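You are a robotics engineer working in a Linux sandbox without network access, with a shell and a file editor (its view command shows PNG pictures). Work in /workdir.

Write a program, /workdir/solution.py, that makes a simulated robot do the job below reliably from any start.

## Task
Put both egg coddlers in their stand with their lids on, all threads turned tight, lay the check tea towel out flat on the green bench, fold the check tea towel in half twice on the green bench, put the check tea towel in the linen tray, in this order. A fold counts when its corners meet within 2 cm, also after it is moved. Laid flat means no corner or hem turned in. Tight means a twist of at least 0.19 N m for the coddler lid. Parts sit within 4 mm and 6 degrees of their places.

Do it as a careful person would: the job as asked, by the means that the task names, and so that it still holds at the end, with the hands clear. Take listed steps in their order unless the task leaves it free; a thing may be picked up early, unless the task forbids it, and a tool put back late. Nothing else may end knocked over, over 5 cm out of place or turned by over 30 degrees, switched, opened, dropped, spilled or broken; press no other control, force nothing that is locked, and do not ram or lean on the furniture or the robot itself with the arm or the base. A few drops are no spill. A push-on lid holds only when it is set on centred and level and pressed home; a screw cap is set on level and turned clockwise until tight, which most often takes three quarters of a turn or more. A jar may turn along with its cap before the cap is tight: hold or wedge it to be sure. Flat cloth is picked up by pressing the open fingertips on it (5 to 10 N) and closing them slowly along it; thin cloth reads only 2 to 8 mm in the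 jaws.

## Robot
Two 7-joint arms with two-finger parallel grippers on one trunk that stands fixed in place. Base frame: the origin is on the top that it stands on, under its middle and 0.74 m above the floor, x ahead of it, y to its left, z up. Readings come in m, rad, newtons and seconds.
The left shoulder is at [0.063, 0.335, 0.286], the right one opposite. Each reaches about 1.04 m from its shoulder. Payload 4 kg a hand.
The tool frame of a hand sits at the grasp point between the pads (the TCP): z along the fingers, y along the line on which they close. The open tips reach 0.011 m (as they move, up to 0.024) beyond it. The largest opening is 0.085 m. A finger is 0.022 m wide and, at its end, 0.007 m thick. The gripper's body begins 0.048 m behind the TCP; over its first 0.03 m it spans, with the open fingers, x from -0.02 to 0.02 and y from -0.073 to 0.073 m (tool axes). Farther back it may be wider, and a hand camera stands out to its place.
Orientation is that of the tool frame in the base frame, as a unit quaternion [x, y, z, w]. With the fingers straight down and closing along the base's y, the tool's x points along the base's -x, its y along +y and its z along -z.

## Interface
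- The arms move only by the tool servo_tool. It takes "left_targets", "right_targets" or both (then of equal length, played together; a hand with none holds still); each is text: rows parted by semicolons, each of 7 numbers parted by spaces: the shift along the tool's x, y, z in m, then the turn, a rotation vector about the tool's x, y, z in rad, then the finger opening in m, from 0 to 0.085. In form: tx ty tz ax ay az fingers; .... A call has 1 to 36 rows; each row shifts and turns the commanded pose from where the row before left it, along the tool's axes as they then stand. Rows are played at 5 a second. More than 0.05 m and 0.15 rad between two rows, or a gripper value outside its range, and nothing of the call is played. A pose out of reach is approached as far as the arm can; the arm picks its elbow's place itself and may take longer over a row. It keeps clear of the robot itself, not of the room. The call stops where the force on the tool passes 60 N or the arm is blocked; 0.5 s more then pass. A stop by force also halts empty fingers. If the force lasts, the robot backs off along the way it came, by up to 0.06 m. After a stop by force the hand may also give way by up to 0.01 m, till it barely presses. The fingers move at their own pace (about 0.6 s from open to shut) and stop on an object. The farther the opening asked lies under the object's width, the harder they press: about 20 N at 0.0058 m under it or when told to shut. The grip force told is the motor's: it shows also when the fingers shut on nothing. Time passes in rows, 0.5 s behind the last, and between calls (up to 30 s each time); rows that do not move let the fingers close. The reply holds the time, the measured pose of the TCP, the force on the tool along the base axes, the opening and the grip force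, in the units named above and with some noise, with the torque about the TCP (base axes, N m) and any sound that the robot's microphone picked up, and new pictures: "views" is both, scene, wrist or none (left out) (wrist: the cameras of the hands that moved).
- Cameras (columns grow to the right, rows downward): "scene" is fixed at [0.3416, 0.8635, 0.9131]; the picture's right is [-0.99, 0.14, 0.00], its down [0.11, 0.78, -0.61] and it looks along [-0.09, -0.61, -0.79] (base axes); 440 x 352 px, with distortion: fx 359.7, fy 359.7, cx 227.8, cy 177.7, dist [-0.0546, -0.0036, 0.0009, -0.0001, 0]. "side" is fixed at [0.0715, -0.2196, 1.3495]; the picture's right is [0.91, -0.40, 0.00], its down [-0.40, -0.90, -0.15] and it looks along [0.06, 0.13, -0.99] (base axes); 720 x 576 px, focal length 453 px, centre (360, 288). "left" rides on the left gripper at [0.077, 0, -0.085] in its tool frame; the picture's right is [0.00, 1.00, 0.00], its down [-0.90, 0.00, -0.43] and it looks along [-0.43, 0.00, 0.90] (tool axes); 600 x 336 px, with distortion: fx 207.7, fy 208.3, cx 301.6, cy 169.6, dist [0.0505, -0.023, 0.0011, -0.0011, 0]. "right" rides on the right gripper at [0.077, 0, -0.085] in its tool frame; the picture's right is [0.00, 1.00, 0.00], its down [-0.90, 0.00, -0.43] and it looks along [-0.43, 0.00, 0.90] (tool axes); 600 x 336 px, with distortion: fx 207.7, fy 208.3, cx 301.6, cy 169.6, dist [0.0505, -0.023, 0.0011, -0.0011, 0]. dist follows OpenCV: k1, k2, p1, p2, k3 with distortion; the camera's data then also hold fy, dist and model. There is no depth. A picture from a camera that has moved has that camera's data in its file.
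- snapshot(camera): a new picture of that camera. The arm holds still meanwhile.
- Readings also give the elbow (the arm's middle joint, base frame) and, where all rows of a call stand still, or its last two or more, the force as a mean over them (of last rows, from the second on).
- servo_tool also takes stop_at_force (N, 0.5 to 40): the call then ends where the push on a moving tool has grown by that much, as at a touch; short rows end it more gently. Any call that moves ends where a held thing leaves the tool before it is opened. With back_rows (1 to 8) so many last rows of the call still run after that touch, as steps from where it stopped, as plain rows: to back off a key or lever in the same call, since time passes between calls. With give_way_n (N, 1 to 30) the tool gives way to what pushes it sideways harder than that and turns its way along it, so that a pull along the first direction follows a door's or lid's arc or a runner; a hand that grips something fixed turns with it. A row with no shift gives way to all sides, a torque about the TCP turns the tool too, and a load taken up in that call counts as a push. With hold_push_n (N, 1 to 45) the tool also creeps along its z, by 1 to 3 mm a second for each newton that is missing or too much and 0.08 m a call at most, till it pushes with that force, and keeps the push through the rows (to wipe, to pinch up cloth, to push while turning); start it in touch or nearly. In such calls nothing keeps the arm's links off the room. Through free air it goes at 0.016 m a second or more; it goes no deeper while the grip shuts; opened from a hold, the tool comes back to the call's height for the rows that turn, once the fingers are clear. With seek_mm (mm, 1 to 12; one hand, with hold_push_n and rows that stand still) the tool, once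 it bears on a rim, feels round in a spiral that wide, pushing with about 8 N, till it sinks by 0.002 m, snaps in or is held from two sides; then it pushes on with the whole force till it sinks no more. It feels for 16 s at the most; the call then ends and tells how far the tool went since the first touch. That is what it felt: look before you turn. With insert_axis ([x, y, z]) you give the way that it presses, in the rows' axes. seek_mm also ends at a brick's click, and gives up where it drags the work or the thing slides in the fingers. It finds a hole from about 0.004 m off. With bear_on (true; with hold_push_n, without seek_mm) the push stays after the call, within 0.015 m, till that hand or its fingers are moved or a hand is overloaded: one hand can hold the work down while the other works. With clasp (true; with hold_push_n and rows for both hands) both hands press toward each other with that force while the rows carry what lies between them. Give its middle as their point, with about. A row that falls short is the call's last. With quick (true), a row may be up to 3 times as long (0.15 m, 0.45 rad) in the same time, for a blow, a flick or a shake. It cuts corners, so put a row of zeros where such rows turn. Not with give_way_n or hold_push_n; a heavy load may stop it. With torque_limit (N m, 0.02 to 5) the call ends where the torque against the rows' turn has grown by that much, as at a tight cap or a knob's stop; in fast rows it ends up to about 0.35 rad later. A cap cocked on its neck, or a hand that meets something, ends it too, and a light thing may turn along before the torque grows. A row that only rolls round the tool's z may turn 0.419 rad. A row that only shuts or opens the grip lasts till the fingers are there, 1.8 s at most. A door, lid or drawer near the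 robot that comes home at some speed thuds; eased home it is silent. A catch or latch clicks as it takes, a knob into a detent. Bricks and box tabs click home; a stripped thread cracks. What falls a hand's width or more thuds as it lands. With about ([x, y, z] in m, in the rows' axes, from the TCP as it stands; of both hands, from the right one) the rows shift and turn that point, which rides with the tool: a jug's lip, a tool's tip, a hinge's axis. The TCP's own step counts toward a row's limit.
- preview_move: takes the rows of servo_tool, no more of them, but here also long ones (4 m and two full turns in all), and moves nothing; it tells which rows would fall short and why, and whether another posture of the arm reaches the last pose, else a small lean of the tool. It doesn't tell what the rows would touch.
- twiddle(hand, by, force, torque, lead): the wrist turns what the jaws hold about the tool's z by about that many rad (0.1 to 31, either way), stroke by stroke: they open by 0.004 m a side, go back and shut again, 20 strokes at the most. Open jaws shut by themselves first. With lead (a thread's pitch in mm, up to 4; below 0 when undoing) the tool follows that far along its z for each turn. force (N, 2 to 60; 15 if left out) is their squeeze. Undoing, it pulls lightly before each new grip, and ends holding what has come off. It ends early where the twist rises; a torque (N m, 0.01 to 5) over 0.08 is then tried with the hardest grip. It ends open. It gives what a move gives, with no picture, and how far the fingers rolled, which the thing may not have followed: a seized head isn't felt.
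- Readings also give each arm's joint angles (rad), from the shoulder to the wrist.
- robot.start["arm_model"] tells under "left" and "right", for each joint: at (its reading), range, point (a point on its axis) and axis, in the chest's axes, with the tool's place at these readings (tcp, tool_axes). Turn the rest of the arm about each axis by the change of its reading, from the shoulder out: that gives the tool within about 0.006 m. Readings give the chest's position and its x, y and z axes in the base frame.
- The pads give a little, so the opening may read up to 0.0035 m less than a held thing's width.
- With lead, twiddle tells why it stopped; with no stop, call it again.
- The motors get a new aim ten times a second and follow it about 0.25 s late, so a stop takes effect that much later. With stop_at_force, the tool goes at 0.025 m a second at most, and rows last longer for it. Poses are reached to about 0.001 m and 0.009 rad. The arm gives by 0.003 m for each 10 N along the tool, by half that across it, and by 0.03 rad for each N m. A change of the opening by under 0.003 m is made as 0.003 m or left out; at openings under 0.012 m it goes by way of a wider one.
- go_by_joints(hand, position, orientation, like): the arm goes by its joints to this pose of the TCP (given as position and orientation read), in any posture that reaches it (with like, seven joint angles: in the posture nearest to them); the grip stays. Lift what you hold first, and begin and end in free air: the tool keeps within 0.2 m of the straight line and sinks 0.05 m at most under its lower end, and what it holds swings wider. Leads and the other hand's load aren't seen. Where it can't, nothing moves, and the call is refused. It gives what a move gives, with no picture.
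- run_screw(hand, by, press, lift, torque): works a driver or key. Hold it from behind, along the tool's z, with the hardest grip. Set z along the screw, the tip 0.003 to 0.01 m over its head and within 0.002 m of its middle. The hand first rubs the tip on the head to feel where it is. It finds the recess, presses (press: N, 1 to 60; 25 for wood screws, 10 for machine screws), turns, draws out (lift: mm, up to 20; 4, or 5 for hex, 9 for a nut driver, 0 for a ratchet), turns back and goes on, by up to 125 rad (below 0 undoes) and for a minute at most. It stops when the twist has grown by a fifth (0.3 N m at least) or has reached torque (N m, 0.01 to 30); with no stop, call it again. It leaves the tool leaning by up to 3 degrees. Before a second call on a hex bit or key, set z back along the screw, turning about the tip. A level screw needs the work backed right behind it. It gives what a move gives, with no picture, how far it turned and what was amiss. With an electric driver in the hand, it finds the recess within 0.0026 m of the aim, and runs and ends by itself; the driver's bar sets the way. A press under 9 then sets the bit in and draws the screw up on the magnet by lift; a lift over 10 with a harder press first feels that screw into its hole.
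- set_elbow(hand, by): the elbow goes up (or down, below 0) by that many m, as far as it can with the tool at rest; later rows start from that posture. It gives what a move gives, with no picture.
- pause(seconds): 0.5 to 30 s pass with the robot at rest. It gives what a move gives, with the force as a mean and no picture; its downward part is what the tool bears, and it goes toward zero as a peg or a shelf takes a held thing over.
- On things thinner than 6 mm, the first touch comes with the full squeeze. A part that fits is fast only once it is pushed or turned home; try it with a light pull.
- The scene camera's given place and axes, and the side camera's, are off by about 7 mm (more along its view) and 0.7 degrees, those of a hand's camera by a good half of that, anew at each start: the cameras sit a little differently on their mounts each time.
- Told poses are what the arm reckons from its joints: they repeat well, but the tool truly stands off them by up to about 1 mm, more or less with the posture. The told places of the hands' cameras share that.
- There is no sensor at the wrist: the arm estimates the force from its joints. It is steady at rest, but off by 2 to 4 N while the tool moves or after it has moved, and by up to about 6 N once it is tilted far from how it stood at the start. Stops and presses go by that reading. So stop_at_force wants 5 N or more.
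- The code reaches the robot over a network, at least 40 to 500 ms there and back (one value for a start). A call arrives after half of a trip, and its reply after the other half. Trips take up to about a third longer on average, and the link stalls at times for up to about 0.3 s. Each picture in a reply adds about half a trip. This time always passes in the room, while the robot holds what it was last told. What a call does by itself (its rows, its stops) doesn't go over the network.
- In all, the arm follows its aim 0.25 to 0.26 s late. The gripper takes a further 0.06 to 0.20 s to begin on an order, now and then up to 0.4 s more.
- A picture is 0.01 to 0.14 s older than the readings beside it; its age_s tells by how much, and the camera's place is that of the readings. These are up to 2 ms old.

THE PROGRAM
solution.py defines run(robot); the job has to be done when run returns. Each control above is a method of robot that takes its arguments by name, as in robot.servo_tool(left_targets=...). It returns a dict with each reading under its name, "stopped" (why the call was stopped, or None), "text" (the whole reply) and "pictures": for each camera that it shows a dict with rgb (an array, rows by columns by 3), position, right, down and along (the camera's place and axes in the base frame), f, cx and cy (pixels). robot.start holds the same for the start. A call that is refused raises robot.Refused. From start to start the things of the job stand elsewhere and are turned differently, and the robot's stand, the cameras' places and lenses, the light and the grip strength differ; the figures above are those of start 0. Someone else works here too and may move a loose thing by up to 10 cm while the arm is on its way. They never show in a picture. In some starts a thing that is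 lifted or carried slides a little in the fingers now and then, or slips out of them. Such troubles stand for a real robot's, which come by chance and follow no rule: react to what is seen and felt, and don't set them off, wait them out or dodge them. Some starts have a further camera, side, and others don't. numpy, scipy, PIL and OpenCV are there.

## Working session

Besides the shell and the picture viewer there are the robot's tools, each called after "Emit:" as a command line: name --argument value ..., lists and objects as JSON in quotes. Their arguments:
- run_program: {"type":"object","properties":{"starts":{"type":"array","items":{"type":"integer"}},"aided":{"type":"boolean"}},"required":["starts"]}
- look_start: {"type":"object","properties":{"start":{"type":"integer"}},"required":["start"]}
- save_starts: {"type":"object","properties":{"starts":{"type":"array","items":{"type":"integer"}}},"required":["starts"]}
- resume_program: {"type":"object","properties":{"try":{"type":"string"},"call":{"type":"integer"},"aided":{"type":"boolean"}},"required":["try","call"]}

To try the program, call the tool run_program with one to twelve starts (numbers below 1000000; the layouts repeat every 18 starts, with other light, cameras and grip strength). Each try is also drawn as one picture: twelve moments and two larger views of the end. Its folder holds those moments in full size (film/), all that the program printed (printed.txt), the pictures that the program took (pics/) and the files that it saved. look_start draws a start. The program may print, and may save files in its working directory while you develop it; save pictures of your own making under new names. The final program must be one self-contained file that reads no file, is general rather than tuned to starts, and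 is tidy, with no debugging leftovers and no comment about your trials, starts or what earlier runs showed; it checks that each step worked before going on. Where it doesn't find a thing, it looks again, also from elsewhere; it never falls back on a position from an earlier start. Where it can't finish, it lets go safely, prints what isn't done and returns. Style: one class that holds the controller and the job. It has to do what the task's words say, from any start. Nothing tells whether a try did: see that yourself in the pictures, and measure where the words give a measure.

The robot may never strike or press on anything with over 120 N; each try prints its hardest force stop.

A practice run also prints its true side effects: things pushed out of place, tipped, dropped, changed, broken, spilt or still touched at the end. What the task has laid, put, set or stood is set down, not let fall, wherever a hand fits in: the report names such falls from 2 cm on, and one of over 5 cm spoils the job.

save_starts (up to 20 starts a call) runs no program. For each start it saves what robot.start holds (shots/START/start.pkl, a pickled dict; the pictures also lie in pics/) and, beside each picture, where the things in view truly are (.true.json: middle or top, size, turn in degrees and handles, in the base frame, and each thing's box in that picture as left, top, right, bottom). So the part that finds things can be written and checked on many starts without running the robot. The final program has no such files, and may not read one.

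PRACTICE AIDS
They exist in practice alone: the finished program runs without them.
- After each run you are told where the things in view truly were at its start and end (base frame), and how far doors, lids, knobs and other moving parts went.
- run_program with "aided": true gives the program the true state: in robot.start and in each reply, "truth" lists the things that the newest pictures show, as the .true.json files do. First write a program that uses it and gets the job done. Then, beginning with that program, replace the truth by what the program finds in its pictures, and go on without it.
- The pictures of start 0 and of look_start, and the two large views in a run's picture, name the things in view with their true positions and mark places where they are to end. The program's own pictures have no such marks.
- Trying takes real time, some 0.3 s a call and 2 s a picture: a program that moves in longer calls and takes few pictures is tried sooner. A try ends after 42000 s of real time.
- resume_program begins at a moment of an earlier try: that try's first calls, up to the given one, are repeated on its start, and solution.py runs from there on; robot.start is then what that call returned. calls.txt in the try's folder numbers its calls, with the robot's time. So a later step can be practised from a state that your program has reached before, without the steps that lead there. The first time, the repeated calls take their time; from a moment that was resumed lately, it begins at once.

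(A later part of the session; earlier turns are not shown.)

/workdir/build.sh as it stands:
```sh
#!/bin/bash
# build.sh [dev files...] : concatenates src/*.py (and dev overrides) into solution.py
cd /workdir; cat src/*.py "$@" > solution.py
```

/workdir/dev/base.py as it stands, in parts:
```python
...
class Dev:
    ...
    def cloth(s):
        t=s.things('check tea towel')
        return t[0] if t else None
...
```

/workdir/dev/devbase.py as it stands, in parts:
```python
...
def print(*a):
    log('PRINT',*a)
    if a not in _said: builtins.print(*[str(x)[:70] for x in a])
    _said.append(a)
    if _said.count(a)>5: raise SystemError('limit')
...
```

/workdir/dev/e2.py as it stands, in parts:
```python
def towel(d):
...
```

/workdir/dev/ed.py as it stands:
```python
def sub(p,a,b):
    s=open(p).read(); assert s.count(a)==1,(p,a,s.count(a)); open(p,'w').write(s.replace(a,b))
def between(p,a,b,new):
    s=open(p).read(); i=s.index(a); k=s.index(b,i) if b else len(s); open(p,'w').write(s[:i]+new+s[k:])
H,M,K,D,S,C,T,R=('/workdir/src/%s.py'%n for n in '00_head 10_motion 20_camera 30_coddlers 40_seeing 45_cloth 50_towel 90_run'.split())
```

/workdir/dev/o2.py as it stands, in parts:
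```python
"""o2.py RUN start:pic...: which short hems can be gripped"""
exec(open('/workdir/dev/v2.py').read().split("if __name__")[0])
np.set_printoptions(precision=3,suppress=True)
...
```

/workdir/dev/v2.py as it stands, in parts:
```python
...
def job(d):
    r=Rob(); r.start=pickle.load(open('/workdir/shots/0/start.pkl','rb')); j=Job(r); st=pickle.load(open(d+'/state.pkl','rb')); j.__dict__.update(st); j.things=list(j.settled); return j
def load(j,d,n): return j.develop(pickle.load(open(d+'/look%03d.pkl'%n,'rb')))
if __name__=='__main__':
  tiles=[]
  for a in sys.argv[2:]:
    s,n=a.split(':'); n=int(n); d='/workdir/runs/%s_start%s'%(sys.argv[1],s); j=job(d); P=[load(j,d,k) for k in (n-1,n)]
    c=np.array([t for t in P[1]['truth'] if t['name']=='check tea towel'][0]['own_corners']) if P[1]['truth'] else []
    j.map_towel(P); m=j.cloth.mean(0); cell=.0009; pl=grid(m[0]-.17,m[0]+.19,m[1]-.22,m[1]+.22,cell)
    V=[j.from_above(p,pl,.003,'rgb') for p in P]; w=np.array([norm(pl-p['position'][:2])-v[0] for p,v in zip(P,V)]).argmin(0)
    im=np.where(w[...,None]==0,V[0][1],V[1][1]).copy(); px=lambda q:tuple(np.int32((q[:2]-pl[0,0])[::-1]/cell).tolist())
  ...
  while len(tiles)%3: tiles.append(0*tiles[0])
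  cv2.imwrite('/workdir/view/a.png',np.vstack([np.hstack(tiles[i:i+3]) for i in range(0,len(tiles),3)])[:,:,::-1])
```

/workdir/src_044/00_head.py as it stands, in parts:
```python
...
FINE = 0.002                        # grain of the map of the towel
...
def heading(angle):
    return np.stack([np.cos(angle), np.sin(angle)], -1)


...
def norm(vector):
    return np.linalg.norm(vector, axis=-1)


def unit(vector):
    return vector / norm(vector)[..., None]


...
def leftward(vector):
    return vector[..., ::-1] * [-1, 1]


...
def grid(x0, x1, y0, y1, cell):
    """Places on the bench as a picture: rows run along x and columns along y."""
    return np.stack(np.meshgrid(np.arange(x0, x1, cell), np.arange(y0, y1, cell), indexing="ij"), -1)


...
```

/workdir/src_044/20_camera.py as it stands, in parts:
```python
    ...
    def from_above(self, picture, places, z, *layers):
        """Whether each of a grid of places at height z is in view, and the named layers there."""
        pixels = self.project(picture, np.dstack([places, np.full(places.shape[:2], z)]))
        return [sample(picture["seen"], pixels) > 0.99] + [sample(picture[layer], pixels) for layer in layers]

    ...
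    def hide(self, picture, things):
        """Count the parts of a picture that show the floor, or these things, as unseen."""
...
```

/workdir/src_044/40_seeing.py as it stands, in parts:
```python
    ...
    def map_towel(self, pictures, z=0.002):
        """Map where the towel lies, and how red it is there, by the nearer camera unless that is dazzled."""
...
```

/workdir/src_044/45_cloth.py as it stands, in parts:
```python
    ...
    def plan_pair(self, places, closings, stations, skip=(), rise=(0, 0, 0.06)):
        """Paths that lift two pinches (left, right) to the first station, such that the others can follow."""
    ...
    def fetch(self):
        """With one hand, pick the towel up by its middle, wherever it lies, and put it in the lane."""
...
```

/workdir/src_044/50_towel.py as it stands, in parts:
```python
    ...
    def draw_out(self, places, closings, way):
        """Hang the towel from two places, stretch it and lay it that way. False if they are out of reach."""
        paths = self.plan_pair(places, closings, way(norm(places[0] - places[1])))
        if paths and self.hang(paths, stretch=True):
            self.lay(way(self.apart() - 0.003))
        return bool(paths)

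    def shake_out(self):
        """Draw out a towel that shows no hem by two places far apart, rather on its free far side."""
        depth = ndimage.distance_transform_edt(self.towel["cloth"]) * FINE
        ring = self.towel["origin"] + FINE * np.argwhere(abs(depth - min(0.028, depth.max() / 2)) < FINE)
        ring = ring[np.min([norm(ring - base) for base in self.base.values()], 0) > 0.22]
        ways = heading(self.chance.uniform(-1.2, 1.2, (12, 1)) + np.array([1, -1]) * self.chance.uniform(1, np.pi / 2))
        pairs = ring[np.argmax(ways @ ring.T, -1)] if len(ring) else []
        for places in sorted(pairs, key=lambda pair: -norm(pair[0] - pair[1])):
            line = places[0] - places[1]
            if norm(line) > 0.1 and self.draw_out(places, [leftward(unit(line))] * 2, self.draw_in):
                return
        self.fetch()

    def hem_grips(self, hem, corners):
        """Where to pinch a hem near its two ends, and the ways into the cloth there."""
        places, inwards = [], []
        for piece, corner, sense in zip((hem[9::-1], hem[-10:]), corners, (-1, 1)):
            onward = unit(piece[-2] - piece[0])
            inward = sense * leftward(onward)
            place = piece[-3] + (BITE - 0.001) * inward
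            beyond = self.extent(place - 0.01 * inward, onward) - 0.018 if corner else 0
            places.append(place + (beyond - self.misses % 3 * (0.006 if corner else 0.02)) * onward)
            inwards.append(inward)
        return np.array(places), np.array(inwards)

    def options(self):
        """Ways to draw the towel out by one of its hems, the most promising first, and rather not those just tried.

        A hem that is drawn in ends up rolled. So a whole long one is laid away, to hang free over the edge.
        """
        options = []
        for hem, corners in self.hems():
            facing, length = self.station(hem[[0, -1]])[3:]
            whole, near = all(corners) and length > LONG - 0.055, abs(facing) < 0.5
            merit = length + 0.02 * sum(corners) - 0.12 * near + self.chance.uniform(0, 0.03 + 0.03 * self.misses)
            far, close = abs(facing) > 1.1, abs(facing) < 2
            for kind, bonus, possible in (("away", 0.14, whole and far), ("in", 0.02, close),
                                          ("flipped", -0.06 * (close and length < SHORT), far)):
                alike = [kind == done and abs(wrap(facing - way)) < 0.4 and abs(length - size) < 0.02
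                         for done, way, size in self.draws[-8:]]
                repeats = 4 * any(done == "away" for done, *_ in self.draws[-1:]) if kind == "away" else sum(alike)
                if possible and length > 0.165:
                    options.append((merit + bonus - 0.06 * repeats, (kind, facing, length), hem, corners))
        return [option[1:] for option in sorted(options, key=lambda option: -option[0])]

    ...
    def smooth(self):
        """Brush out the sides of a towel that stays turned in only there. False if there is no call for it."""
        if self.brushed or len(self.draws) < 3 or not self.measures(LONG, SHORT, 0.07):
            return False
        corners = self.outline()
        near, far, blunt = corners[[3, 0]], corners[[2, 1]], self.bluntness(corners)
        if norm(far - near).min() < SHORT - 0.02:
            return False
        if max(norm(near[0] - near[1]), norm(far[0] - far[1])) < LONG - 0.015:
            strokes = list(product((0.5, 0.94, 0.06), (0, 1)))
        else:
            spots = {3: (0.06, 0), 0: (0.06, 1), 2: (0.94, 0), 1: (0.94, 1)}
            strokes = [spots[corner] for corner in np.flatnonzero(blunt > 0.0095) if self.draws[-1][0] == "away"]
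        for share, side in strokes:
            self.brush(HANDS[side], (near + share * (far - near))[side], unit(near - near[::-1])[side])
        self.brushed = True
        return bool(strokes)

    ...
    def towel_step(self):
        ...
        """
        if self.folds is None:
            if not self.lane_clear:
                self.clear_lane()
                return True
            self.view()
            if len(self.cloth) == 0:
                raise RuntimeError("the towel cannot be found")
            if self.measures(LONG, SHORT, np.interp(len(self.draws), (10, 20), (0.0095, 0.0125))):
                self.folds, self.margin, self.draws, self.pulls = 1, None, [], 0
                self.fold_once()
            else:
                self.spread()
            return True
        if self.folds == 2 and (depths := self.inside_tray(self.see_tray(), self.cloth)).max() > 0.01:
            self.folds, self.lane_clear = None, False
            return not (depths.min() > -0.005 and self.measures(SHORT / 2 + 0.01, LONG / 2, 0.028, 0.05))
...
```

```bash
cd /workdir && python3 - <<'E'
exec(open('/workdir/dev/ed.py').read())
between(T,'    def shake_out(self):','    def hem_grips(','''    def just(self, kind):
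        """Whether the towel was last drawn out in this way."""
        return bool(self.draws) and self.draws[-1][0] == kind

    def shake_out(self):
        """Draw out a towel that shows no hem by two places far apart, rather on its free far side.

        If that was just done, the places are chosen less opposite, so that they are not the same again.
        """
        depth = ndimage.distance_transform_edt(self.towel["cloth"]) * FINE
        ring = self.towel["origin"] + FINE * np.argwhere(abs(depth - min(0.028, depth.max() / 2)) < FINE)
        ring = ring[np.min([norm(ring - base) for base in self.base.values()], 0) > 0.22]
        spread = self.chance.uniform(0.55, 0.9) if self.just("shake") else self.chance.uniform(1, np.pi / 2)
        ways = heading(self.chance.uniform(-1.2, 1.2, (12, 1)) + np.array([spread, -spread]))
        pairs = ring[np.argmax(ways @ ring.T, -1)] if len(ring) else []
        for places in sorted(pairs, key=lambda pair: -norm(pair[0] - pair[1])):
            line = places[0] - places[1]
            if norm(line) > 0.1 and self.draw_out(places, [leftward(unit(line))] * 2, self.draw_in):
                self.draws += [("shake", 0, 0)] * (not self.misses)
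                return
        self.fetch()

''')
sub(T,'''repeats = 4 * any(done == "away" for done, *_ in self.draws[-1:]) if kind == "away" else sum(alike)''','''repeats = 4 * self.just("away") if kind == "away" else sum(alike)''')
sub(T,'''if self.draws[-1][0] == "away"]''','''if self.just("away")]''')
sub(T,'if possible and length > 0.165:','if possible and length > (0.14 if self.just("shake") and any(corners) else 0.165):')
sub(T,'len(self.draws) < 3 or','len(self.draws) < 4 or')
sub(T,'np.interp(len(self.draws), (10, 20), (0.0095, 0.0125))','np.interp(len(self.draws), (7, 17), (0.0095, 0.0125))')
E
cat > dev/o3.py <<'E'
"""o3.py RUN start:pic...: which places a repeated shake takes"""
exec(open('/workdir/dev/v2.py').read().split("if __name__")[0])
tiles=[]
for a in sys.argv[2:]:
    s,n=a.split(':'); n=int(n); d='/workdir/runs/%s_start%s'%(sys.argv[1],s); j=job(d); P=[load(j,d,k) for k in (n-1,n)]
    for p in P: j.hide(p,j.settled)
    j.map_towel(P); j.note=lambda *a:None; m=j.cloth.mean(0); cell=.00135; pl=grid(m[0]-.17,m[0]+.17,m[1]-.25,m[1]+.25,cell)
    V=[j.from_above(p,pl,.003,'rgb') for p in P]; w=np.array([norm(pl-p['position'][:2])-v[0] for p,v in zip(P,V)]).argmin(0)
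    im=np.where(w[...,None]==0,V[0][1],V[1][1]).copy(); px=lambda q:tuple(np.int32((q[:2]-pl[0,0])[::-1]/cell).tolist())
    j.chance=np.random.default_rng(n)
    def do(places,c,way):
        ok=j.plan_pair(places,c,way(norm(places[0]-places[1])))
        if ok: cv2.line(im,px(places[0]),px(places[1]),col,2)
        return bool(ok)
    j.draw_out=do; j.fetch=lambda:print(a,'fetch')
    for col in ((0,0,255),(0,120,0)): j.draws=[('shake',0,0)]; j.shake_out()
    im=im[::-1,::-1].copy(); cv2.putText(im,a,(5,14),0,.5,(255,255,255),2); tiles.append(im[:250,:368])
while len(tiles)%4: tiles.append(0*tiles[0])
cv2.imwrite('/workdir/view/a.png',np.vstack([np.hstack(tiles[i:i+4]) for i in range(0,len(tiles),4)])[:,:,::-1])
E
./build.sh dev/devbase.py; python3 dev/o3.py 044 1042:68 1042:70 1042:74 1042:78 1042:80 1042:82 1042:86 1042:90 1042:92 1042:94 1042:96 1042:98
```

```text
(no output)
```

View /workdir/view/a.png

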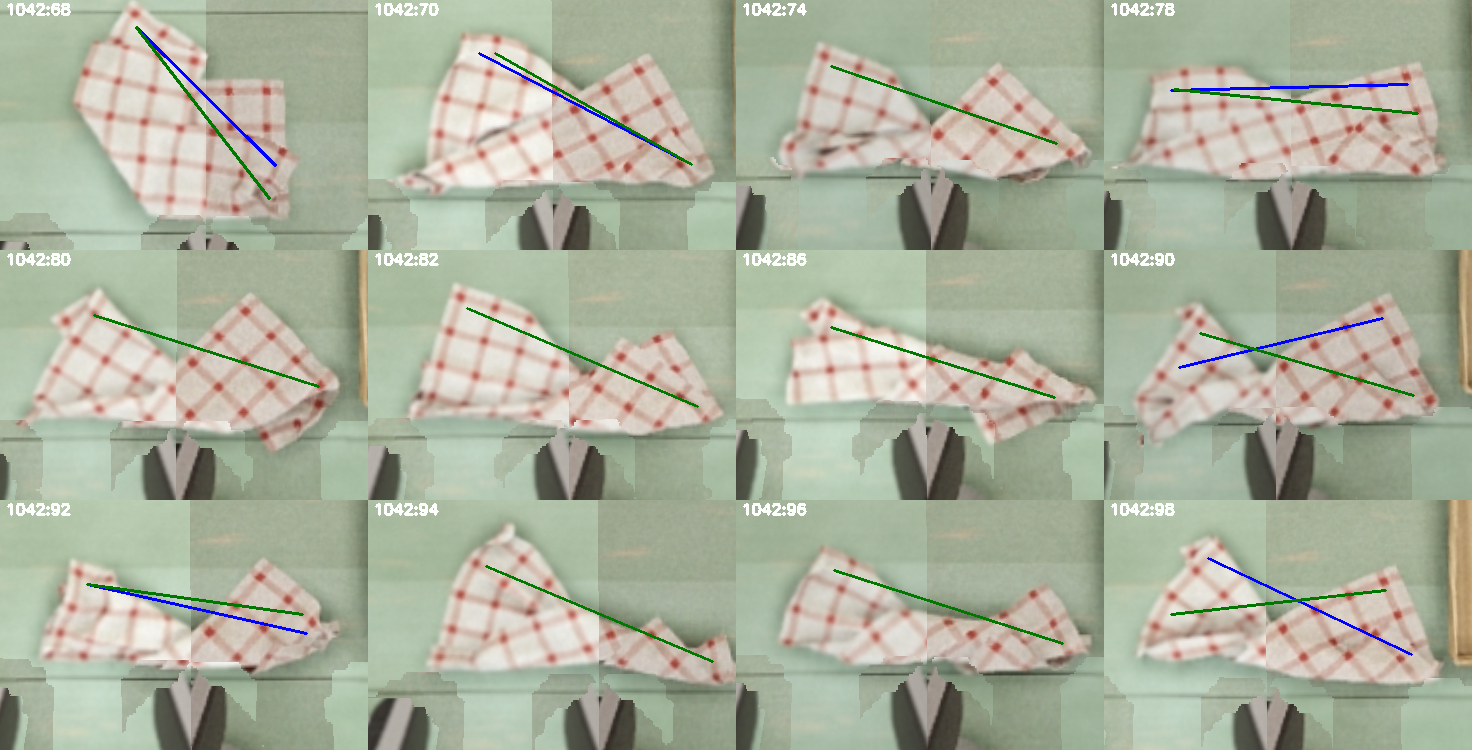

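```bash
cd /workdir && awk '/VIEW pics 66/{f=1} /VIEW pics 102/{f=0} f&&/pressed|hang|laid/' runs/044_start1042/log.txt | python3 -c "
import sys,re
for l in sys.stdin:
    v=re.findall(r'\[ *(-?[\d.]+) +(-?[\d.]+) +[\d.]+ +-?[\d.]+ +-?[\d.]+ +-?[\d.]+ *\] ([\d.]+)',l); t=l.split()[2]
    print(t,*['(%s,%s %s)'%(a,b,g[3:]) for a,b,g in v],end='\n' if t=='laid' else '  ')
"
```

```text
pressed (0.415,0.129 020) (0.184,-0.033 024)  pressed (0.417,0.136 024) (0.186,-0.043 032)  hang (0.328,0.239 024) (0.329,-0.162 032)  laid (0.184,0.231 024) (0.181,-0.155 032)
pressed (0.339,0.137 032) (0.185,-0.144 032)  stopped  hang (0.329,0.231 024) (0.327,-0.151 032)  laid (0.186,0.224 024) (0.182,-0.146 032)
pressed (0.229,0.184 024) (0.204,-0.135 052)  stopped  hang (0.327,0.228 024) (0.327,-0.146 032)  laid (0.186,0.22 024) (0.18,-0.144 032)
pressed (0.232,0.188 024) (0.184,-0.125 044)  hang (0.327,0.24 024) (0.327,-0.159 016)  laid (0.186,0.232 024) (0.18,-0.154 016)
pressed (0.242,0.203 044) (0.2,-0.124 072)  stopped  hang (0.327,0.224 028) (0.327,-0.144 044)  laid (0.184,0.218 028) (0.182,-0.141 044)
pressed (0.268,0.177 024) (0.17,-0.128 068)  stopped  hang (0.327,0.23 024) (0.327,-0.152 024)  laid (0.186,0.225 024) (0.182,-0.147 024)
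pressed (0.233,0.183 024) (0.211,-0.147 028)  stopped  hang (0.328,0.233 024) (0.326,-0.153 024)  laid (0.185,0.226 024) (0.181,-0.147 028)
pressed (0.31,0.177 048) (0.182,-0.131 032)  hang (0.328,0.24 024) (0.326,-0.159 028)  laid (0.185,0.231 024) (0.181,-0.155 028)
pressed (0.299,0.161 024) (0.185,-0.14 052)  stopped  hang (0.328,0.216 024) (0.327,-0.135 048)  laid (0.185,0.208 024) (0.181,-0.134 048)
pressed (0.231,0.18 044) (0.172,-0.128 040)  stopped  hang (0.327,0.22 024) (0.326,-0.138 036)  laid (0.184,0.211 024) (0.182,-0.136 036)
pressed (0.221,0.173 028) (0.187,-0.137 044)  stopped  hang (0.329,0.221 024) (0.327,-0.141 036)  laid (0.183,0.212 028) (0.182,-0.138 036)
pressed (0.217,0.167 028) (0.179,-0.14 060)  stopped  hang (0.328,0.216 024) (0.328,-0.136 024)  laid (0.184,0.208 024) (0.18,-0.132 024)
pressed (0.265,0.178 028) (0.198,-0.117 016)  hang (0.326,0.241 024) (0.328,-0.16 016)  laid (0.184,0.231 024) (0.18,-0.156 016)
pressed (0.267,0.209 020) (0.175,-0.114 048)  stopped  hang (0.328,0.224 020) (0.326,-0.142 048)  laid (0.186,0.216 020) (0.184,-0.141 048)
pressed (0.272,0.171 064) (0.181,-0.14 052)  hang (0.327,0.239 016) (0.328,-0.161 052)  laid (0.185,0.231 000) (0.182,-0.155 052)
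pressed (0.227,0.177 048) (0.28,-0.121 024)  hang (0.328,0.24 044) (0.328,-0.16 024)  laid (0.186,0.233 044) (0.182,-0.156 024)
pressed (0.379,-0.031 024) (0.211,-0.14 024)  stopped  hang (0.326,0.15 024) (0.327,-0.068 024)  laid (0.181,0.145 024) (0.181,-0.07 024)
```

```bash
cd /workdir && python3 - <<'E'
exec(open('/workdir/dev/ed.py').read())
sub(T,'''        If that was just done, the places are chosen less opposite, so that they are not the same again.
''','''        If that was just done, the near side by which it was held is left out, since that would keep it twisted.
''')
sub(T,'''        spread = self.chance.uniform(0.55, 0.9) if self.just("shake") else self.chance.uniform(1, np.pi / 2)
''','''        spread = self.chance.uniform(1, np.pi / 2)
        if self.just("shake"):
            ring, spread = ring[ring[:, 0] > self.cloth[:, 0].min() + 0.09], spread - 0.4
''')
E
./build.sh dev/devbase.py; python3 dev/o3.py 044 1042:68 1042:70 1042:74 1042:78 1042:80 1042:82 1042:86 1042:90 1042:92 1042:94 1042:96 1042:98
```

```text
1042:94 fetch
1042:94 fetch
1042:96 fetch
1042:96 fetch
```

View /workdir/view/a.png

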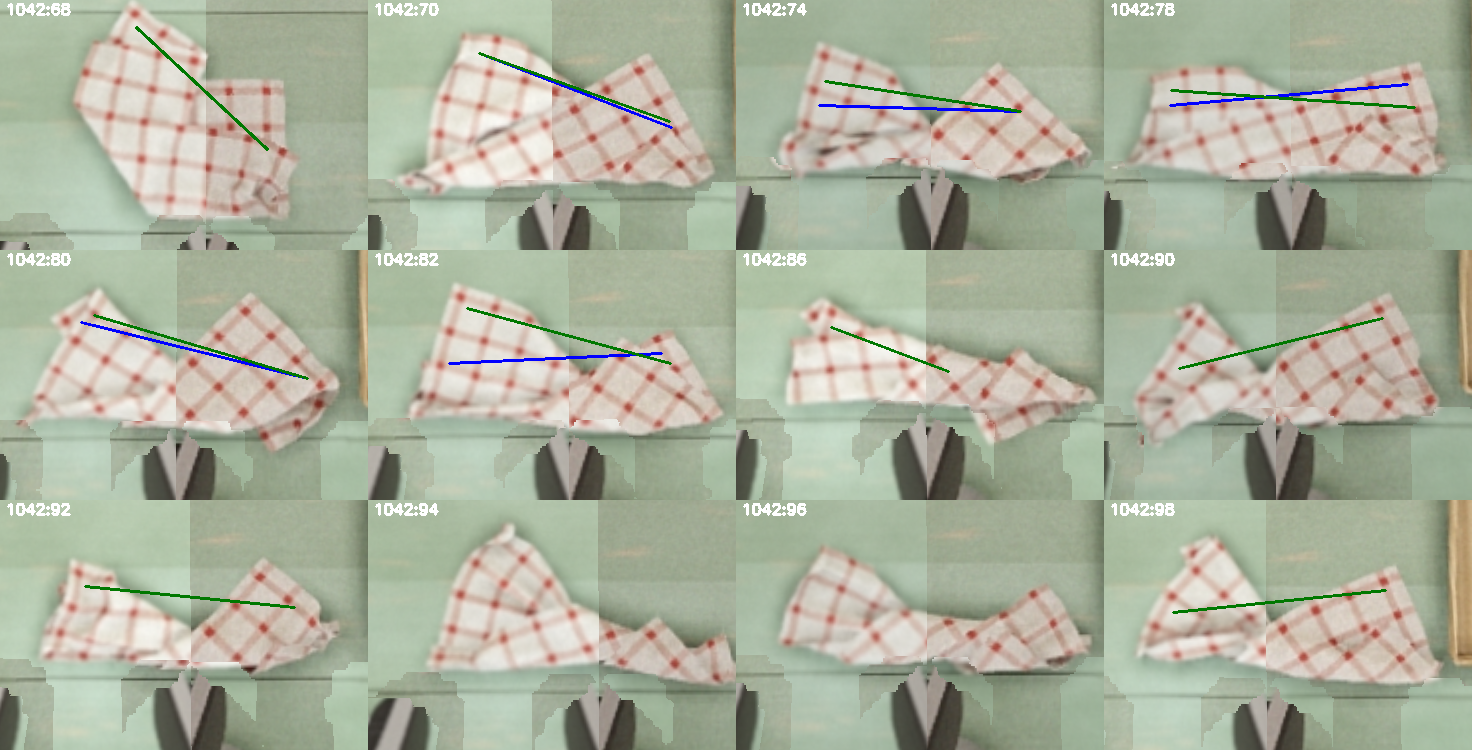

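```bash
cd /workdir && sed -n 120,331p src/20_camera.py
```

```text
    def contrast(self, picture, thing, state, offset):
        """How sharply the picture changes from thing to bench at each seen point of its outline."""
        pixels = self.project(picture, self.points(dict(thing, at=state[:2], yaw=state[2])))
        if abs(pixels).max() == FAR:
            return np.zeros(0)
        hull = cv2.convexHull(pixels)[:, 0]
        hull = np.vstack([hull, hull[:1]])
        along = np.r_[0, np.cumsum(norm(np.diff(hull, axis=0)))]
        rim = np.stack([np.interp(np.arange(72) / 72 * along[-1], along, line) for line in hull.T], -1)
        out = (np.roll(rim, -1, 0) - np.roll(rim, 1, 0))[:, ::-1] * [1, -1]
        sides = np.float32(rim + np.array([-offset, offset])[:, None, None] * out / (norm(out)[:, None] + 1e-9))
        inside, outside = sample(picture[LOOKS[thing["kind"]][0]], sides)
        return (inside - outside)[sample(picture["seen"], sides).min(0) > 0.99]

    def fit(self, thing, pictures):
        """Move a thing's outline to where it fits the pictures best. Returns how well it does, up to 1."""
        free = 3 if thing["kind"] in ("stand", "tray") else 2
        state = np.r_[thing["at"], thing["yaw"]]
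        scale = np.array([1, 1, 12])[:free]

        def edges(values, offset):
            return np.concatenate([self.contrast(picture, thing, np.r_[values, state[free:]], offset)
                                   for picture in pictures])

        if thing["kind"] == "tray":
            shifts = np.pad(grid(-0.03, 0.031, -0.03, 0.031, 0.006).reshape(-1, 2), ((0, 0), (0, 1)))
            state = max(state + shifts, key=lambda values: np.sum(edges(values, 4)))
        for offset, step in ((4, 0.006), (1.6, 0.002)):
            simplex = state[:free] + np.vstack([np.zeros(free), step * np.diag(scale)])
            state[:free] = optimize.minimize(lambda values: -np.sum(edges(values, offset)), state[:free],
                                             method="Nelder-Mead",
                                             options=dict(initial_simplex=simplex, xatol=1e-4, fatol=1)).x
        thing.update(at=state[:2].copy(), yaw=state[2])
        found = edges(state[:free], 2.5)
        return found.sum() / max(len(found), 50)

    # ------------------------------------------------------------------ finding things

    def mosaic(self, pictures, places, z, layer):
        """The mean of a layer over the pictures that show each place, and how many do."""
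        seen, values = np.array([self.from_above(picture, places, z, layer) for picture in pictures]).swapaxes(0, 1)
        return (seen * values).sum(0) / np.maximum(seen.sum(0), 1), seen.sum(0)

    def measure_bench(self, pictures):
        places = grid(0.26, 0.7, -0.8, 0.9, CELL)
        pale, count = self.mosaic(pictures, places, 0, "pale")
        bare = (np.hypot(pale, self.mosaic(pictures, places, 0, "warm")[0]) < 0.11) & (count > 0)
        bare = ndimage.binary_opening(bare, np.ones((9, 9)))
        front, ys = places[bare.sum(1) > 60, 0, 0].max() - 0.007, places[0, bare.any(0), 1]
        self.bench = {"back": front - BENCH_DEPTH, "front": front, "right": ys.min() + 0.008, "left": ys.max() - 0.008}

    def inside_bench(self, places):
        """How far these places lie inside the bench's edges."""
        x, y = places[..., 0], places[..., 1]
        return np.min([x - self.bench["back"], self.bench["front"] - x,
                       y - self.bench["right"], self.bench["left"] - y], axis=0)

    def search(self, kind, pictures, most):
        """Up to this many things of a kind that the pictures may show, each with its score."""
        places = grid(-0.3, 0.7, -0.8, 0.9, CELL)
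        layer, z = LOOKS[kind]
        evidence, count = self.mosaic(pictures, places, z, layer)
        known = np.float32((self.inside_bench(places) > 0.005) & (count > 0))
        evidence = np.float32(evidence * known)
        yaws = np.arange(0, np.pi, np.pi / 24) if kind in ("stand", "tray") else [0.0]
        half = int(norm(SHAPES[kind][:, :2]).max() / CELL) + 6
        responses = []
        for yaw in yaws:
            inside = np.zeros((2 * half + 1,) * 2, np.uint8)
            outline = self.points(dict(kind=kind, at=(0, 0), z=0, yaw=yaw))[:, 1::-1] / CELL + half
            cv2.fillConvexPoly(inside, cv2.convexHull(np.int32(outline.round())), 1)
            ring = cv2.dilate(inside, np.ones((9, 9))) - cv2.dilate(inside, np.ones((3, 3)))
            if kind == "tray":      # only its wall shows for sure
                inside -= cv2.erode(inside, np.ones((9, 9)))
            within, around = (cv2.filter2D(evidence, -1, part / part.sum())
                              / np.maximum(cv2.filter2D(known, -1, part / part.sum()), least)
                              for part, least in ((inside, 0.65), (ring, 0.4)))
            responses.append(within - around)
        response, best_yaw = np.max(responses, axis=0), np.argmax(responses, axis=0)
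        found = []
        while len(found) < most and response.max() > 0.12:
            index = np.unravel_index(np.argmax(response), response.shape)
            response[norm(places - places[index]) < 0.04] = 0
            thing = dict(kind=kind, at=places[index], z=0.0, yaw=yaws[best_yaw[index]])
            if kind in ("jar", "coddler") and any(norm(thing["at"] - well) < 0.02 for well in self.wells()):
                thing["z"] = WELL_FLOOR
            self.fit(thing, pictures)
            thing["score"] = self.likeness(thing, pictures)
            found.append(thing)
        return found

    def likeness(self, thing, pictures):
        """High where the outline shows nearly all round. A dark middle is a jar's mouth, and no lid."""
        state = np.r_[thing["at"], thing["yaw"]]
        edges = np.concatenate([self.contrast(picture, thing, state, 2.5) for picture in pictures])
        if len(edges) < 20:
            return 0.0
        score = (edges.mean() + np.percentile(edges, 25)) / 2 * min(1, len(edges) / 72)
        if thing["kind"] in ("lid", "coddler"):
            top = body((0.012, BULK[thing["kind"]][0][1]), (0.055, 0)).reshape(2, -1, 3) + [*thing["at"], thing["z"]]
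            shades = []
            for picture in pictures:
                pixels = self.project(picture, top)
                if sample(picture["seen"], pixels).mean() > 0.85:
                    shades.append(np.diff(np.median(sample(picture["light"], pixels), axis=1))[0])
            score -= 0.5 * max(0, np.mean(shades or [0]) - 0.3)
        return score

    def cloth_map(self, pictures, places):
        """Where the towel lies: the largest pale patch with red marks on it."""
        pale, warm = (self.mosaic(pictures, places, 0.008, layer)[0] for layer in ("pale", "warm"))
        patches = ndimage.binary_opening((pale > 0.08) & (warm < pale + 0.12) & (self.inside_bench(places) > 0.005),
                                         iterations=round(0.012 / (places[1, 0, 0] - places[0, 0, 0])))
        return ndimage.binary_fill_holes(largest(patches, (pale > 0.15) & (warm > 0.08)))

    def sort_out(self, pictures):
        """Tell from the pictures where the stand, the tray, the towel and the coddlers' parts are."""
        places = grid(-0.3, 0.7, -0.8, 0.9, CELL)
        cloth = self.cloth_map(pictures, places)
        self.cloth = places[::2, ::2][cloth[::2, ::2]]
        self.things = self.settled + [thing for kind in ("tray", "stand")[:1 if self.settled else 2]
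                                      for thing in self.search(kind, pictures, 1) if thing["score"] > 0.15]
        guesses = [thing for kind in ("jar", "lid", "coddler") for thing in self.search(kind, pictures, 7)]
        small = []
        for thing in sorted(guesses, key=lambda thing: -thing["score"]):
            if thing["score"] > 0.18 and all(norm(thing["at"] - one["at"]) > 0.045 for one in small + self.settled[1:]):
                small.append(thing)
        self.things += [thing for thing in small if thing["kind"] != "lid"][:2 - len(self.find("coddler"))]
        self.things += [thing for thing in small if thing["kind"] == "lid"][:len(self.find("jar"))]

    def find(self, kind):
        return [thing for thing in self.things if thing["kind"] == kind]

    def wells(self):
        return [stand["at"] + side * WELL * heading(stand["yaw"]) for stand in self.find("stand") for side in (-1, 1)]

    def all_found(self):
        closed = len(self.find("coddler"))
        return ([len(self.find(kind)) for kind in ("stand", "tray", "jar", "lid")] == [1, 1, 2 - closed, 2 - closed]
                and len(self.cloth) > 0)

    def view_from(self, hand, poses):
        """Pictures from those of the poses that the hand can get to."""
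        pictures = []
        for pose in poses:
            if self.travel(hand, np.r_[pose, 0], needed=False):
                pictures.append(self.look(hand))
        return pictures

    def get_ready(self):
        """Bring both arms into their working posture, and calibrate their cameras on the towel."""
        self.overview = []
        for hand in reversed(HANDS):
            self.unwind(hand, self.rest(hand))
            self.overview.append(self.look(hand))
        self.measure_bench(self.overview)
        places = grid(-0.3, 0.7, -0.8, 0.9, CELL)
        cloth = self.cloth_map(self.overview, places)
        middle = places[cloth].mean(0) if cloth.any() else np.array([0.3, 0.0])
        for hand, first in zip(reversed(HANDS), self.overview):
            outward = bearing(middle - self.base[hand])
            pictures = [first]
            for height in (0.2, 0.25):
                for turn, tilt, aside in ((-1.5, 0.45, 0.03), (0, -0.1, -0.02), (1.5, 0.45, 0.03), (0, 0.7, 0.12)):
                    if self.travel(hand, self.viewpoints(middle, height, outward + turn, tilt, aside), needed=False):
                        pictures.append(self.look(hand))
                if self.calibrate(pictures):
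                    break
            if hand == "right":
                self.park(hand)

    @staticmethod
    def viewpoints(place, height, yaw, tilt, short):
        """Poses of about this yaw, best first, whose TCP stays this far short of being above the place."""
        yaws = yaw + np.array([0, 0.3, -0.3, 0.6, -0.6])
        return stance(place - short * heading(yaws), height, yaws, tilt)

    def survey(self):
        """Find everything on the bench, from more and more sides till nothing is missing."""
        self.park("right")
        pictures = [self.look("right")]
        for poses in SURVEY:
            pictures += self.view_from("left", poses)
            self.measure_bench(pictures + self.overview)
            self.sort_out(pictures)
            if self.all_found():
                return
        raise RuntimeError("some of the things cannot be found")

    def hide(self, picture, things):
        """Count the parts of a picture that show the floor, or these things, as unseen."""
        height, width = picture["seen"].shape
        origin, rays = self.rays(picture, grid(1.5, height, 1.5, width, 4)[..., ::-1])
        inside = self.inside_bench(origin + origin[2] * rays / np.maximum(-rays[..., 2:], 0.01))
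        picture["seen"] *= cv2.resize(inside, (width, height)) > -0.006
        hidden = np.zeros((height, width), np.uint8)
        for thing in things:
            hull = cv2.convexHull(self.project(picture, self.points(thing)))
            if abs(hull).max() < FAR:
                cv2.fillConvexPoly(hidden, np.int32(hull), 1)
        picture["seen"] *= 1 - cv2.dilate(hidden, np.ones((7, 7)))

    def locate(self, thing, picture, held=None):
        """Sharpen a thing's place from a close picture. It has to be where it was thought to be."""
        self.hide(picture, [other for other in self.things + [held] if other and other["kind"] in BULK
                            and norm(other["at"] - thing["at"]) > 0.02 and not (self.taken and other is self.taken[0])])
        seen = dict(thing)
        if self.fit(seen, [picture]) < 0.15 or norm(seen["at"] - thing["at"]) > 0.015:
            self.settled = [] if thing["kind"] == "stand" else self.settled
            raise RuntimeError(f"the {thing['kind']} is not where it was")
        thing.update(seen)
```

```bash
cd /workdir && cat src/30_coddlers.py; grep -B12 -A6 'PRINT' runs/044_start1038/log.txt | sed 's/  */ /g' | cut -c1-220
```

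```text
    # ------------------------------------------------------------------ the coddlers

    @staticmethod
    def cylinders(thing):
        """Upright cylinders that cover a thing."""
        at, kind = thing["at"], thing["kind"]
        if kind == "stand":
            return [(*(at + side * WELL * heading(thing["yaw"])), 0.038, 0.02) for side in (-1, 0, 1)]
        if kind == "tray":
            along, across = heading(thing["yaw"]), heading(thing["yaw"] + np.pi / 2)
            return [(*(at + a * along + b * across), 0.05, 0.03)
                    for a in np.linspace(-0.095, 0.095, 5) for b in np.linspace(-0.065, 0.065, 4)]
        z = thing["z"]
        return [(*at, radius, z + top) for radius, top in BULK[kind]]

    @staticmethod
    def grips(kind, at, z, tilt):
        """Poses all round in which the pads meet a jar's belly or a lid's knob."""
        yaw = np.linspace(-np.pi, np.pi, 24, endpoint=False)
        width, tips = GRIPS[kind]
        pad = tip_reach(width) - 0.009
        height = z + tips + 0.009 * np.cos(tilt) + 0.011 * abs(np.sin(tilt))
        poses = stance(at, height, yaw, tilt)
        poses[:, :3] -= pad * tool_axes(poses)[..., 2]
        return poses

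    def plan_carry(self, thing, to, z, onto=()):
        """The route to a grip on a thing that also lets the hand set it down at to, on height z."""
        kind, skip = thing["kind"], (thing, *onto)
        for tilt in (0, -0.3, 0.35, -0.45, 0.5, -0.6, 0.65, 0.8):
            takes, puts = self.grips(kind, thing["at"], thing["z"], tilt), self.grips(kind, to, z, tilt)
            there = self.routes("left", self.pose("left"), takes, 0.17)
            room = self.slack("left", there, GRIPS[kind][0] + 0.028, (thing,))
            room -= 0.002 * abs(there[:, -1, 3] - there[:, 0, 3]) * (room > 0.02)
            for best in np.argsort(-room)[:4]:
                if room[best] > 0.004:
                    angles = self.follow("left", there[best:best + 1])[0][0, -1]
                    onward = self.routes("left", there[best, -1], puts, 0.17)
                    if self.slack("left", onward, GRIPS[kind][0] + 0.012, skip, angles).max() > 0.004:
                        return there[best]
        return None

    def take(self, thing, plan):
        """Grip a thing after a look at it from close above. plan() gives the route to the grip."""
        width = GRIPS[thing["kind"]][0]
        path, expected = self.planned("left", plan), thing["at"]
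        if path is None:
            raise RuntimeError(f"no grip on the {thing['kind']} is in reach")
        grip = path[-1].copy()
        self.go("left", np.vstack([path[:-5], raised(grip, 0.07)]), grip=OPEN)
        self.locate(thing, self.look("left"))
        grip[:2] += thing["at"] - expected
        self.go("left", raised(grip, 0.035), grip=width + 0.026)
        if self.move("left", grip, step=0.015, stop_at_force=14):
            raise RuntimeError(f"the hand met something beside the {thing['kind']}")
        self.shut_on(thing)
        self.taken = thing, grip, self.gap("left")

    def holds(self, thing):
        return abs(self.gap("left") - GRIPS[thing["kind"]][0]) < 0.004

    def shut_on(self, thing):
        for _ in range(3):
            self.fingers("left", 0)
            if self.holds(thing):
                return
            self.note("gap off")
        raise RuntimeError(f"the grip on the {thing['kind']} failed")

    def bear(self, way, **options):
        """Move with a thing in the hand, which has to stay there."""
        stopped = self.move("left", way, **options)
        if not self.holds(self.taken[0]):
            raise RuntimeError(f"the {self.taken[0]['kind']} slipped out of the fingers")
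        return stopped

    def low_route(self, puts, onto, short, extra):
        """A path to one of these poses on which the held thing keeps just clear of what is under it."""
        thing, here = self.taken[0], self.pose("left")
        stops = puts - stance(short * heading(puts[:, 3]))
        arcs = self.routes("left", here, stops, 0)[:, 2:-5]
        bulge = np.sin(np.linspace(0, np.pi, arcs.shape[1]))[:, None] * (arcs[..., :2] - self.base["left"])
        arcs = np.vstack([arcs + size * stance(bulge) for size in (0, -0.2, 0.2, 0.4)])
        ends = np.tile(puts, (4, 1))
        ends[:, 3] = arcs[:, -1, 3]
        paths = np.concatenate([arcs, blend(arcs[:, -1], ends, 3)], 1)
        ground = np.array([c for one in self.things if one is not thing for c in self.cylinders(one)]
                          + [(*place, 0.01, 0.06) for place in self.cloth[::5]])
        middles = paths[..., :2] + 0.017 * tool_axes(paths)[..., :2, 2]
        under = np.where(norm(middles[..., None, :] - ground[:, :2]) < ground[:, 2] + 0.04, ground[:, 3] + 0.013, 0.008)
        ramps = norm(middles[:, None] - middles[:, :, None])
        foot = (under.max(-1)[:, None] - np.maximum(ramps - 0.015, 0)).max(-1) + extra
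        paths[..., 2] = foot + self.grips(thing["kind"], (0, 0), 0, here[4])[0, 2]
        paths = np.concatenate([paths, blend(paths[:, -1], ends, 3)], 1)
        room = self.slack("left", paths, GRIPS[thing["kind"]][0] + 0.014, (thing, onto))
        room = np.minimum(room, self.inside_bench(paths).min(1))
        effort = foot.mean(1) + 0.002 * abs(paths[:, -1, 3] - paths[:, 0, 3])
        best = np.argmax(np.where(room > 0, np.minimum(room, 0.02) - effort, -1))
        return paths[best] if room[best] > 0 else None

    def carry(self, place, z, onto=None):
        """Bring the held thing above place(), on top of onto. Returns the pose that sets it down."""
        thing, expected = self.taken[0], place()
        puts = self.grips(thing["kind"], expected, z, self.pose("left")[4])
        options = ((short, extra) for extra in (0, 0.03, 0.07) for short in ((0.06, 0) if onto else (0,)))
        path = next((path for path in (self.low_route(puts, onto, *option) for option in options)
                     if path is not None), None)
        if path is None:
            raise RuntimeError(f"there is no way to carry the {thing['kind']}")
        self.bear(path[:-6], step=0.02)
        shift = np.zeros(6)
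        if onto:
            here = self.pose("left")
            level = self.grips(thing["kind"], (0, 0), 0, here[4])[0, 2]
            self.locate(onto, self.look("left"), dict(thing, at=here[:2], z=here[2] - level))
            shift[:2] = place() - expected
        self.bear(path[-6:-3] + shift, step=0.02)
        return path[-1] + shift

    def set_down(self, pose, onto):
        """Lower the held thing till it stands at this pose, feeling round where it meets a rim. False if it won't.

        A knob that has slid down in the fingers reads narrower, and the hand then stops that much higher.
        """
        along, across = heading(pose[3]), heading(pose[3] + np.pi / 2)
        clear = 0.018
        for ahead, aside in FEEL:
            there = pose + stance(ahead * along + aside * across)
            self.bear([at_height(self.pose("left"), pose[2] + clear), raised(there, clear)], step=0.02)
            self.bear(raised(there, -0.012), step=0.004, stop_at_force=6)
            if onto and self.pose("left")[2] - pose[2] > 0.002:
                self.note("rim %.4f" % (self.pose("left")[2] - pose[2]))
                self.roll("left", [0] * 5, 0, hold_push_n=9)
            high, narrowed = self.pose("left")[2] - pose[2], self.taken[2] - self.gap("left")
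            self.note("set down %.4f narrowed %.4f" % (high, narrowed))
            if high < 0.0025 + (0.004 + 3 * narrowed) * (narrowed > 0.0004) or not onto:
                return high > -0.009
            clear = max(clear, high + 0.012)
        return False

    def place(self, thing, where, z, onto=None):
        """Take a thing and set it down at where(), on height z. If it won't go, put it back and grip it afresh."""
        for _ in range(3):
            self.take(thing, lambda: self.plan_carry(thing, where(), z, (onto,) * (thing["kind"] == "lid")))
            if self.set_down(self.carry(where, z, onto), onto):
                thing.update(at=where(), z=z)
                self.let_go()
                return
            if self.put_back() > 0.02:
                break
        raise RuntimeError(f"the {thing['kind']} does not go into its place")

    def let_go(self):
        self.fingers("left", min(self.gap("left") + 0.014, OPEN))
        self.taken = None
        self.move("left", raised(self.pose("left"), 0.06))

    def screwing_room(self, thing, at):
        """Room for the upright hand to turn either way on a coddler at this place."""
        middle = self.grips("coddler", at, 0, 0)[0]
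        middle[3] = bearing(at - self.base["left"])
        sweeps = blend(middle, middle + stance((0, 0), 0, (SWEEP / 2, -SWEEP / 2)), 12)
        return self.slack("left", sweeps, 0.05, (thing,), self.elbow_up("left", middle)).min()

    def work_place(self, jar):
        """Where a lid can be screwed on this jar: where it stands, or else the nearest free place."""
        places = np.vstack([jar["at"], grid(0.0, 0.6, -0.1, 0.8, 0.02).reshape(-1, 2)])
        others = np.array([c for thing in self.things if thing is not jar for c in self.cylinders(thing)])
        free = np.min([(norm(places[:, None] - others[:, :2]) - others[:, 2]).min(1), self.inside_bench(places),
                       norm(places[:, None] - self.cloth).min(1), norm(places - self.base["left"]) - 0.23], axis=0)
        free[0] += 0.03
        fit = (free > 0.07) & (norm(places - self.base["left"]) < 0.55)
        for place in sorted(places[fit], key=lambda place: norm(place - jar["at"]))[:20]:
            if self.screwing_room(jar, place) > 0.005:
                return place
        raise RuntimeError("there is no free place to screw a lid on")

    def make_room_to_screw(self, jar):
        place = self.work_place(jar)
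        if norm(place - jar["at"]) > 0:
            self.place(jar, lambda: place, 0.0)

    def put_lid_on(self, jar, lid):
        """Set a lid on the jar's collar. The two count as one coddler from then on."""
        self.place(lid, lambda: jar["at"], LID_RESTS, jar)
        self.things = [thing for thing in self.things if thing is not lid]
        jar["kind"] = "coddler"

    def screw_stroke(self, coddler, sweep, push):
        """Turn the lid under a push that keeps the jar from turning. Returns the hand's last height.

        The knob is gripped crosswise first, which centres it.
        """
        def plan():
            pose = self.grips("coddler", coddler["at"], 0.005, 0)[0]
            pose[3] = bearing(coddler["at"] - self.base["left"]) + sweep / 2 - np.pi / 2
            return self.pick_route("left", pose[None], 0.15, 0.05, (coddler,))

        self.take(coddler, plan)
        self.taken = None
        self.fingers("left", 0.05)
        self.roll("left", [-np.pi / 10] * 5, 0.05)
        self.shut_on(coddler)
        self.roll("left", [0] * 5, 0, hold_push_n=push)
        stopped = self.roll("left", [0.3] * round(sweep / 0.3), 0, hold_push_n=push)
        self.note("turned")
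        height = self.pose("left")[2]
        self.roll("left", [0] * 4, 0, hold_push_n=4)
        coddler["at"] = self.pose("left")[:2]
        self.let_go()
        return np.nan if stopped else height

    def screw_lid(self, coddler):
        """Turn the lid till it is down on its seat and a further stroke takes it no deeper."""
        self.screw_stroke(coddler, SWEEP, 20)
        heights = [1.0]
        for sweep in [SWEEP] + [SWEEP / 2] * 6:
            heights.append(self.screw_stroke(coddler, sweep, 43))
            if heights[-1] < SEATED and np.nanmin(heights[:-1]) - heights[-1] < 0.0004:
                return
        raise RuntimeError("a lid does not go tight")

    def put_in_stand(self, coddler):
        stand = self.find("stand")[0]
        free = [index for index, well in enumerate(self.wells())
                if all(norm(one["at"] - well) > 0.02 for one in self.find("coddler"))]
        index = min(free, key=lambda index: norm(self.wells()[index] - self.base["left"]))
        self.place(coddler, lambda: self.wells()[index], WELL_FLOOR, stand)
        self.settled = (self.settled or [stand]) + [coddler]

    def coddler_step(self):
        """Do the next thing that the coddlers need. Returns False if there is nothing left to do."""
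        loose = [one for one in self.find("coddler") if not any(one is done for done in self.settled)]
        if loose:
            self.make_room_to_screw(loose[0])
            self.screw_lid(loose[0])
            self.put_in_stand(loose[0])
        elif self.find("jar"):
            jar = max(self.find("jar"), key=lambda thing: norm(thing["at"] - self.base["left"]))
            self.make_room_to_screw(jar)
            self.put_lid_on(jar, min(self.find("lid"), key=lambda thing: norm(thing["at"] - jar["at"])))
        else:
            return False
        return True

    def put_back(self):
        """After a mishap: set what is in the hand back where it came from, and get clear.

        A lid that has caught the thread brings its jar along. Returns how much higher than before it stands.
        """
        higher = 0.0
        if self.taken and self.holds(self.taken[0]):
            here, (thing, grip, _) = self.pose("left"), self.taken
            if norm(here[:2] - grip[:2]) > 0.01:
                path = self.low_route(grip[None], None, 0, 0.01 + LID_RESTS * (thing["kind"] == "lid"))
                self.move("left", self.routes("left", here, grip, 0.2)[:-5] if path is None else path[:-3], step=0.02)
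            self.move("left", at_height(self.pose("left"), grip[2] - 0.012), step=0.004, stop_at_force=6)
            higher = self.pose("left")[2] - grip[2]
        self.taken = None
        self.fingers("left", min(self.gap("left") + 0.014, OPEN))
        here = self.pose("left")
        self.move("left", at_height(here, max(here[2], 0.17)))
        return higher

    def do_coddlers(self):
        for _ in range(10):
            try:
                self.survey()
                while self.coddler_step():
                    pass
                return
            except TROUBLES as trouble:
                print(f"Trying again: {trouble}.")
                self.put_back()
        raise RuntimeError("the coddlers keep going wrong")

 [419] TEXT ['right hand out of reach, approached as far as the arm can: row 6 (row 6: joint 1 at its end (1 is at the shoulder); short by 0.012 m and 0.035 rad)']
[419] 1048s short [ 0.206 0.11 0.053 -1.574 -0.003 -0. ] 0.0026 F[ 1. -5. -1.] [ 0.219 -0.149 0.056 1.569 -0.048 0.048] 0.0026 F[-1. 2. -2.]
 [420] TEXT ['right hand out of reach, approached as far as the arm can: row 1']
 [421] TEXT ['right hand out of reach, approached as far as the arm can: row 1 (row 1: joint 1 at its end (1 is at the shoulder); short by 0.016 m and 0.035 rad)']
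[421] 1050s short [ 0.202 0.109 0.052 -1.564 0. 0.003] 0.0026 F[ 2. -4. -1.] [ 0.219 -0.149 0.056 1.56 -0.048 0.042] 0.0026 F[-2. 2. -1.]
 [422] TEXT ['right hand out of reach, approached as far as the arm can: row 1']
 [423] TEXT ['right hand out of reach, approached as far as the arm can: row 1 (row 1: joint 1 at its end (1 is at the shoulder); short by 0.014 m and 0.035 rad)']
[423] 1052s short [ 0.203 0.108 0.052 -1.574 -0.001 -0.004] 0.0026 F[ 1. -2. -0.] [ 0.22 -0.15 0.056 1.56 -0.048 0.042] 0.0026 F[-2. 4. -1.]
 [424] TEXT ['right hand out of reach, approached as far as the arm can: row 1']
 [425] TEXT ['right hand out of reach, approached as far as the arm can: row 1 (row 1: joint 1 at its end (1 is at the shoulder); short by 0.014 m and 0.035 rad)']
[425] 1054s short [ 0.203 0.109 0.052 -1.568 -0.004 -0.001] 0.0026 F[ 2. -4. -0.] [ 0.22 -0.149 0.056 1.56 -0.05 0.041] 0.0026 F[-1. 4. -1.]
 [426] TEXT ['right hand out of reach, approached as far as the arm can: row 1']
PRINT Trying again: the hands were held up.
 unwind right
[436] 1073s VIEW pics 72 
 sides [-0.0251 -0.0696 -0.0412 -0.0657] stray 0.0506
 hems [(30, 1, 0), (28, 0, 1), (26, 1, 1)]
 sides: ACT hem 26 c2 [0.4304 0.1379] [0.1815 0.1195] in
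 room [ 0.0079 -0.1255 0.0046 -0.1255] twist [ 7.3018 10.4373 6.1112 9.2468]
```

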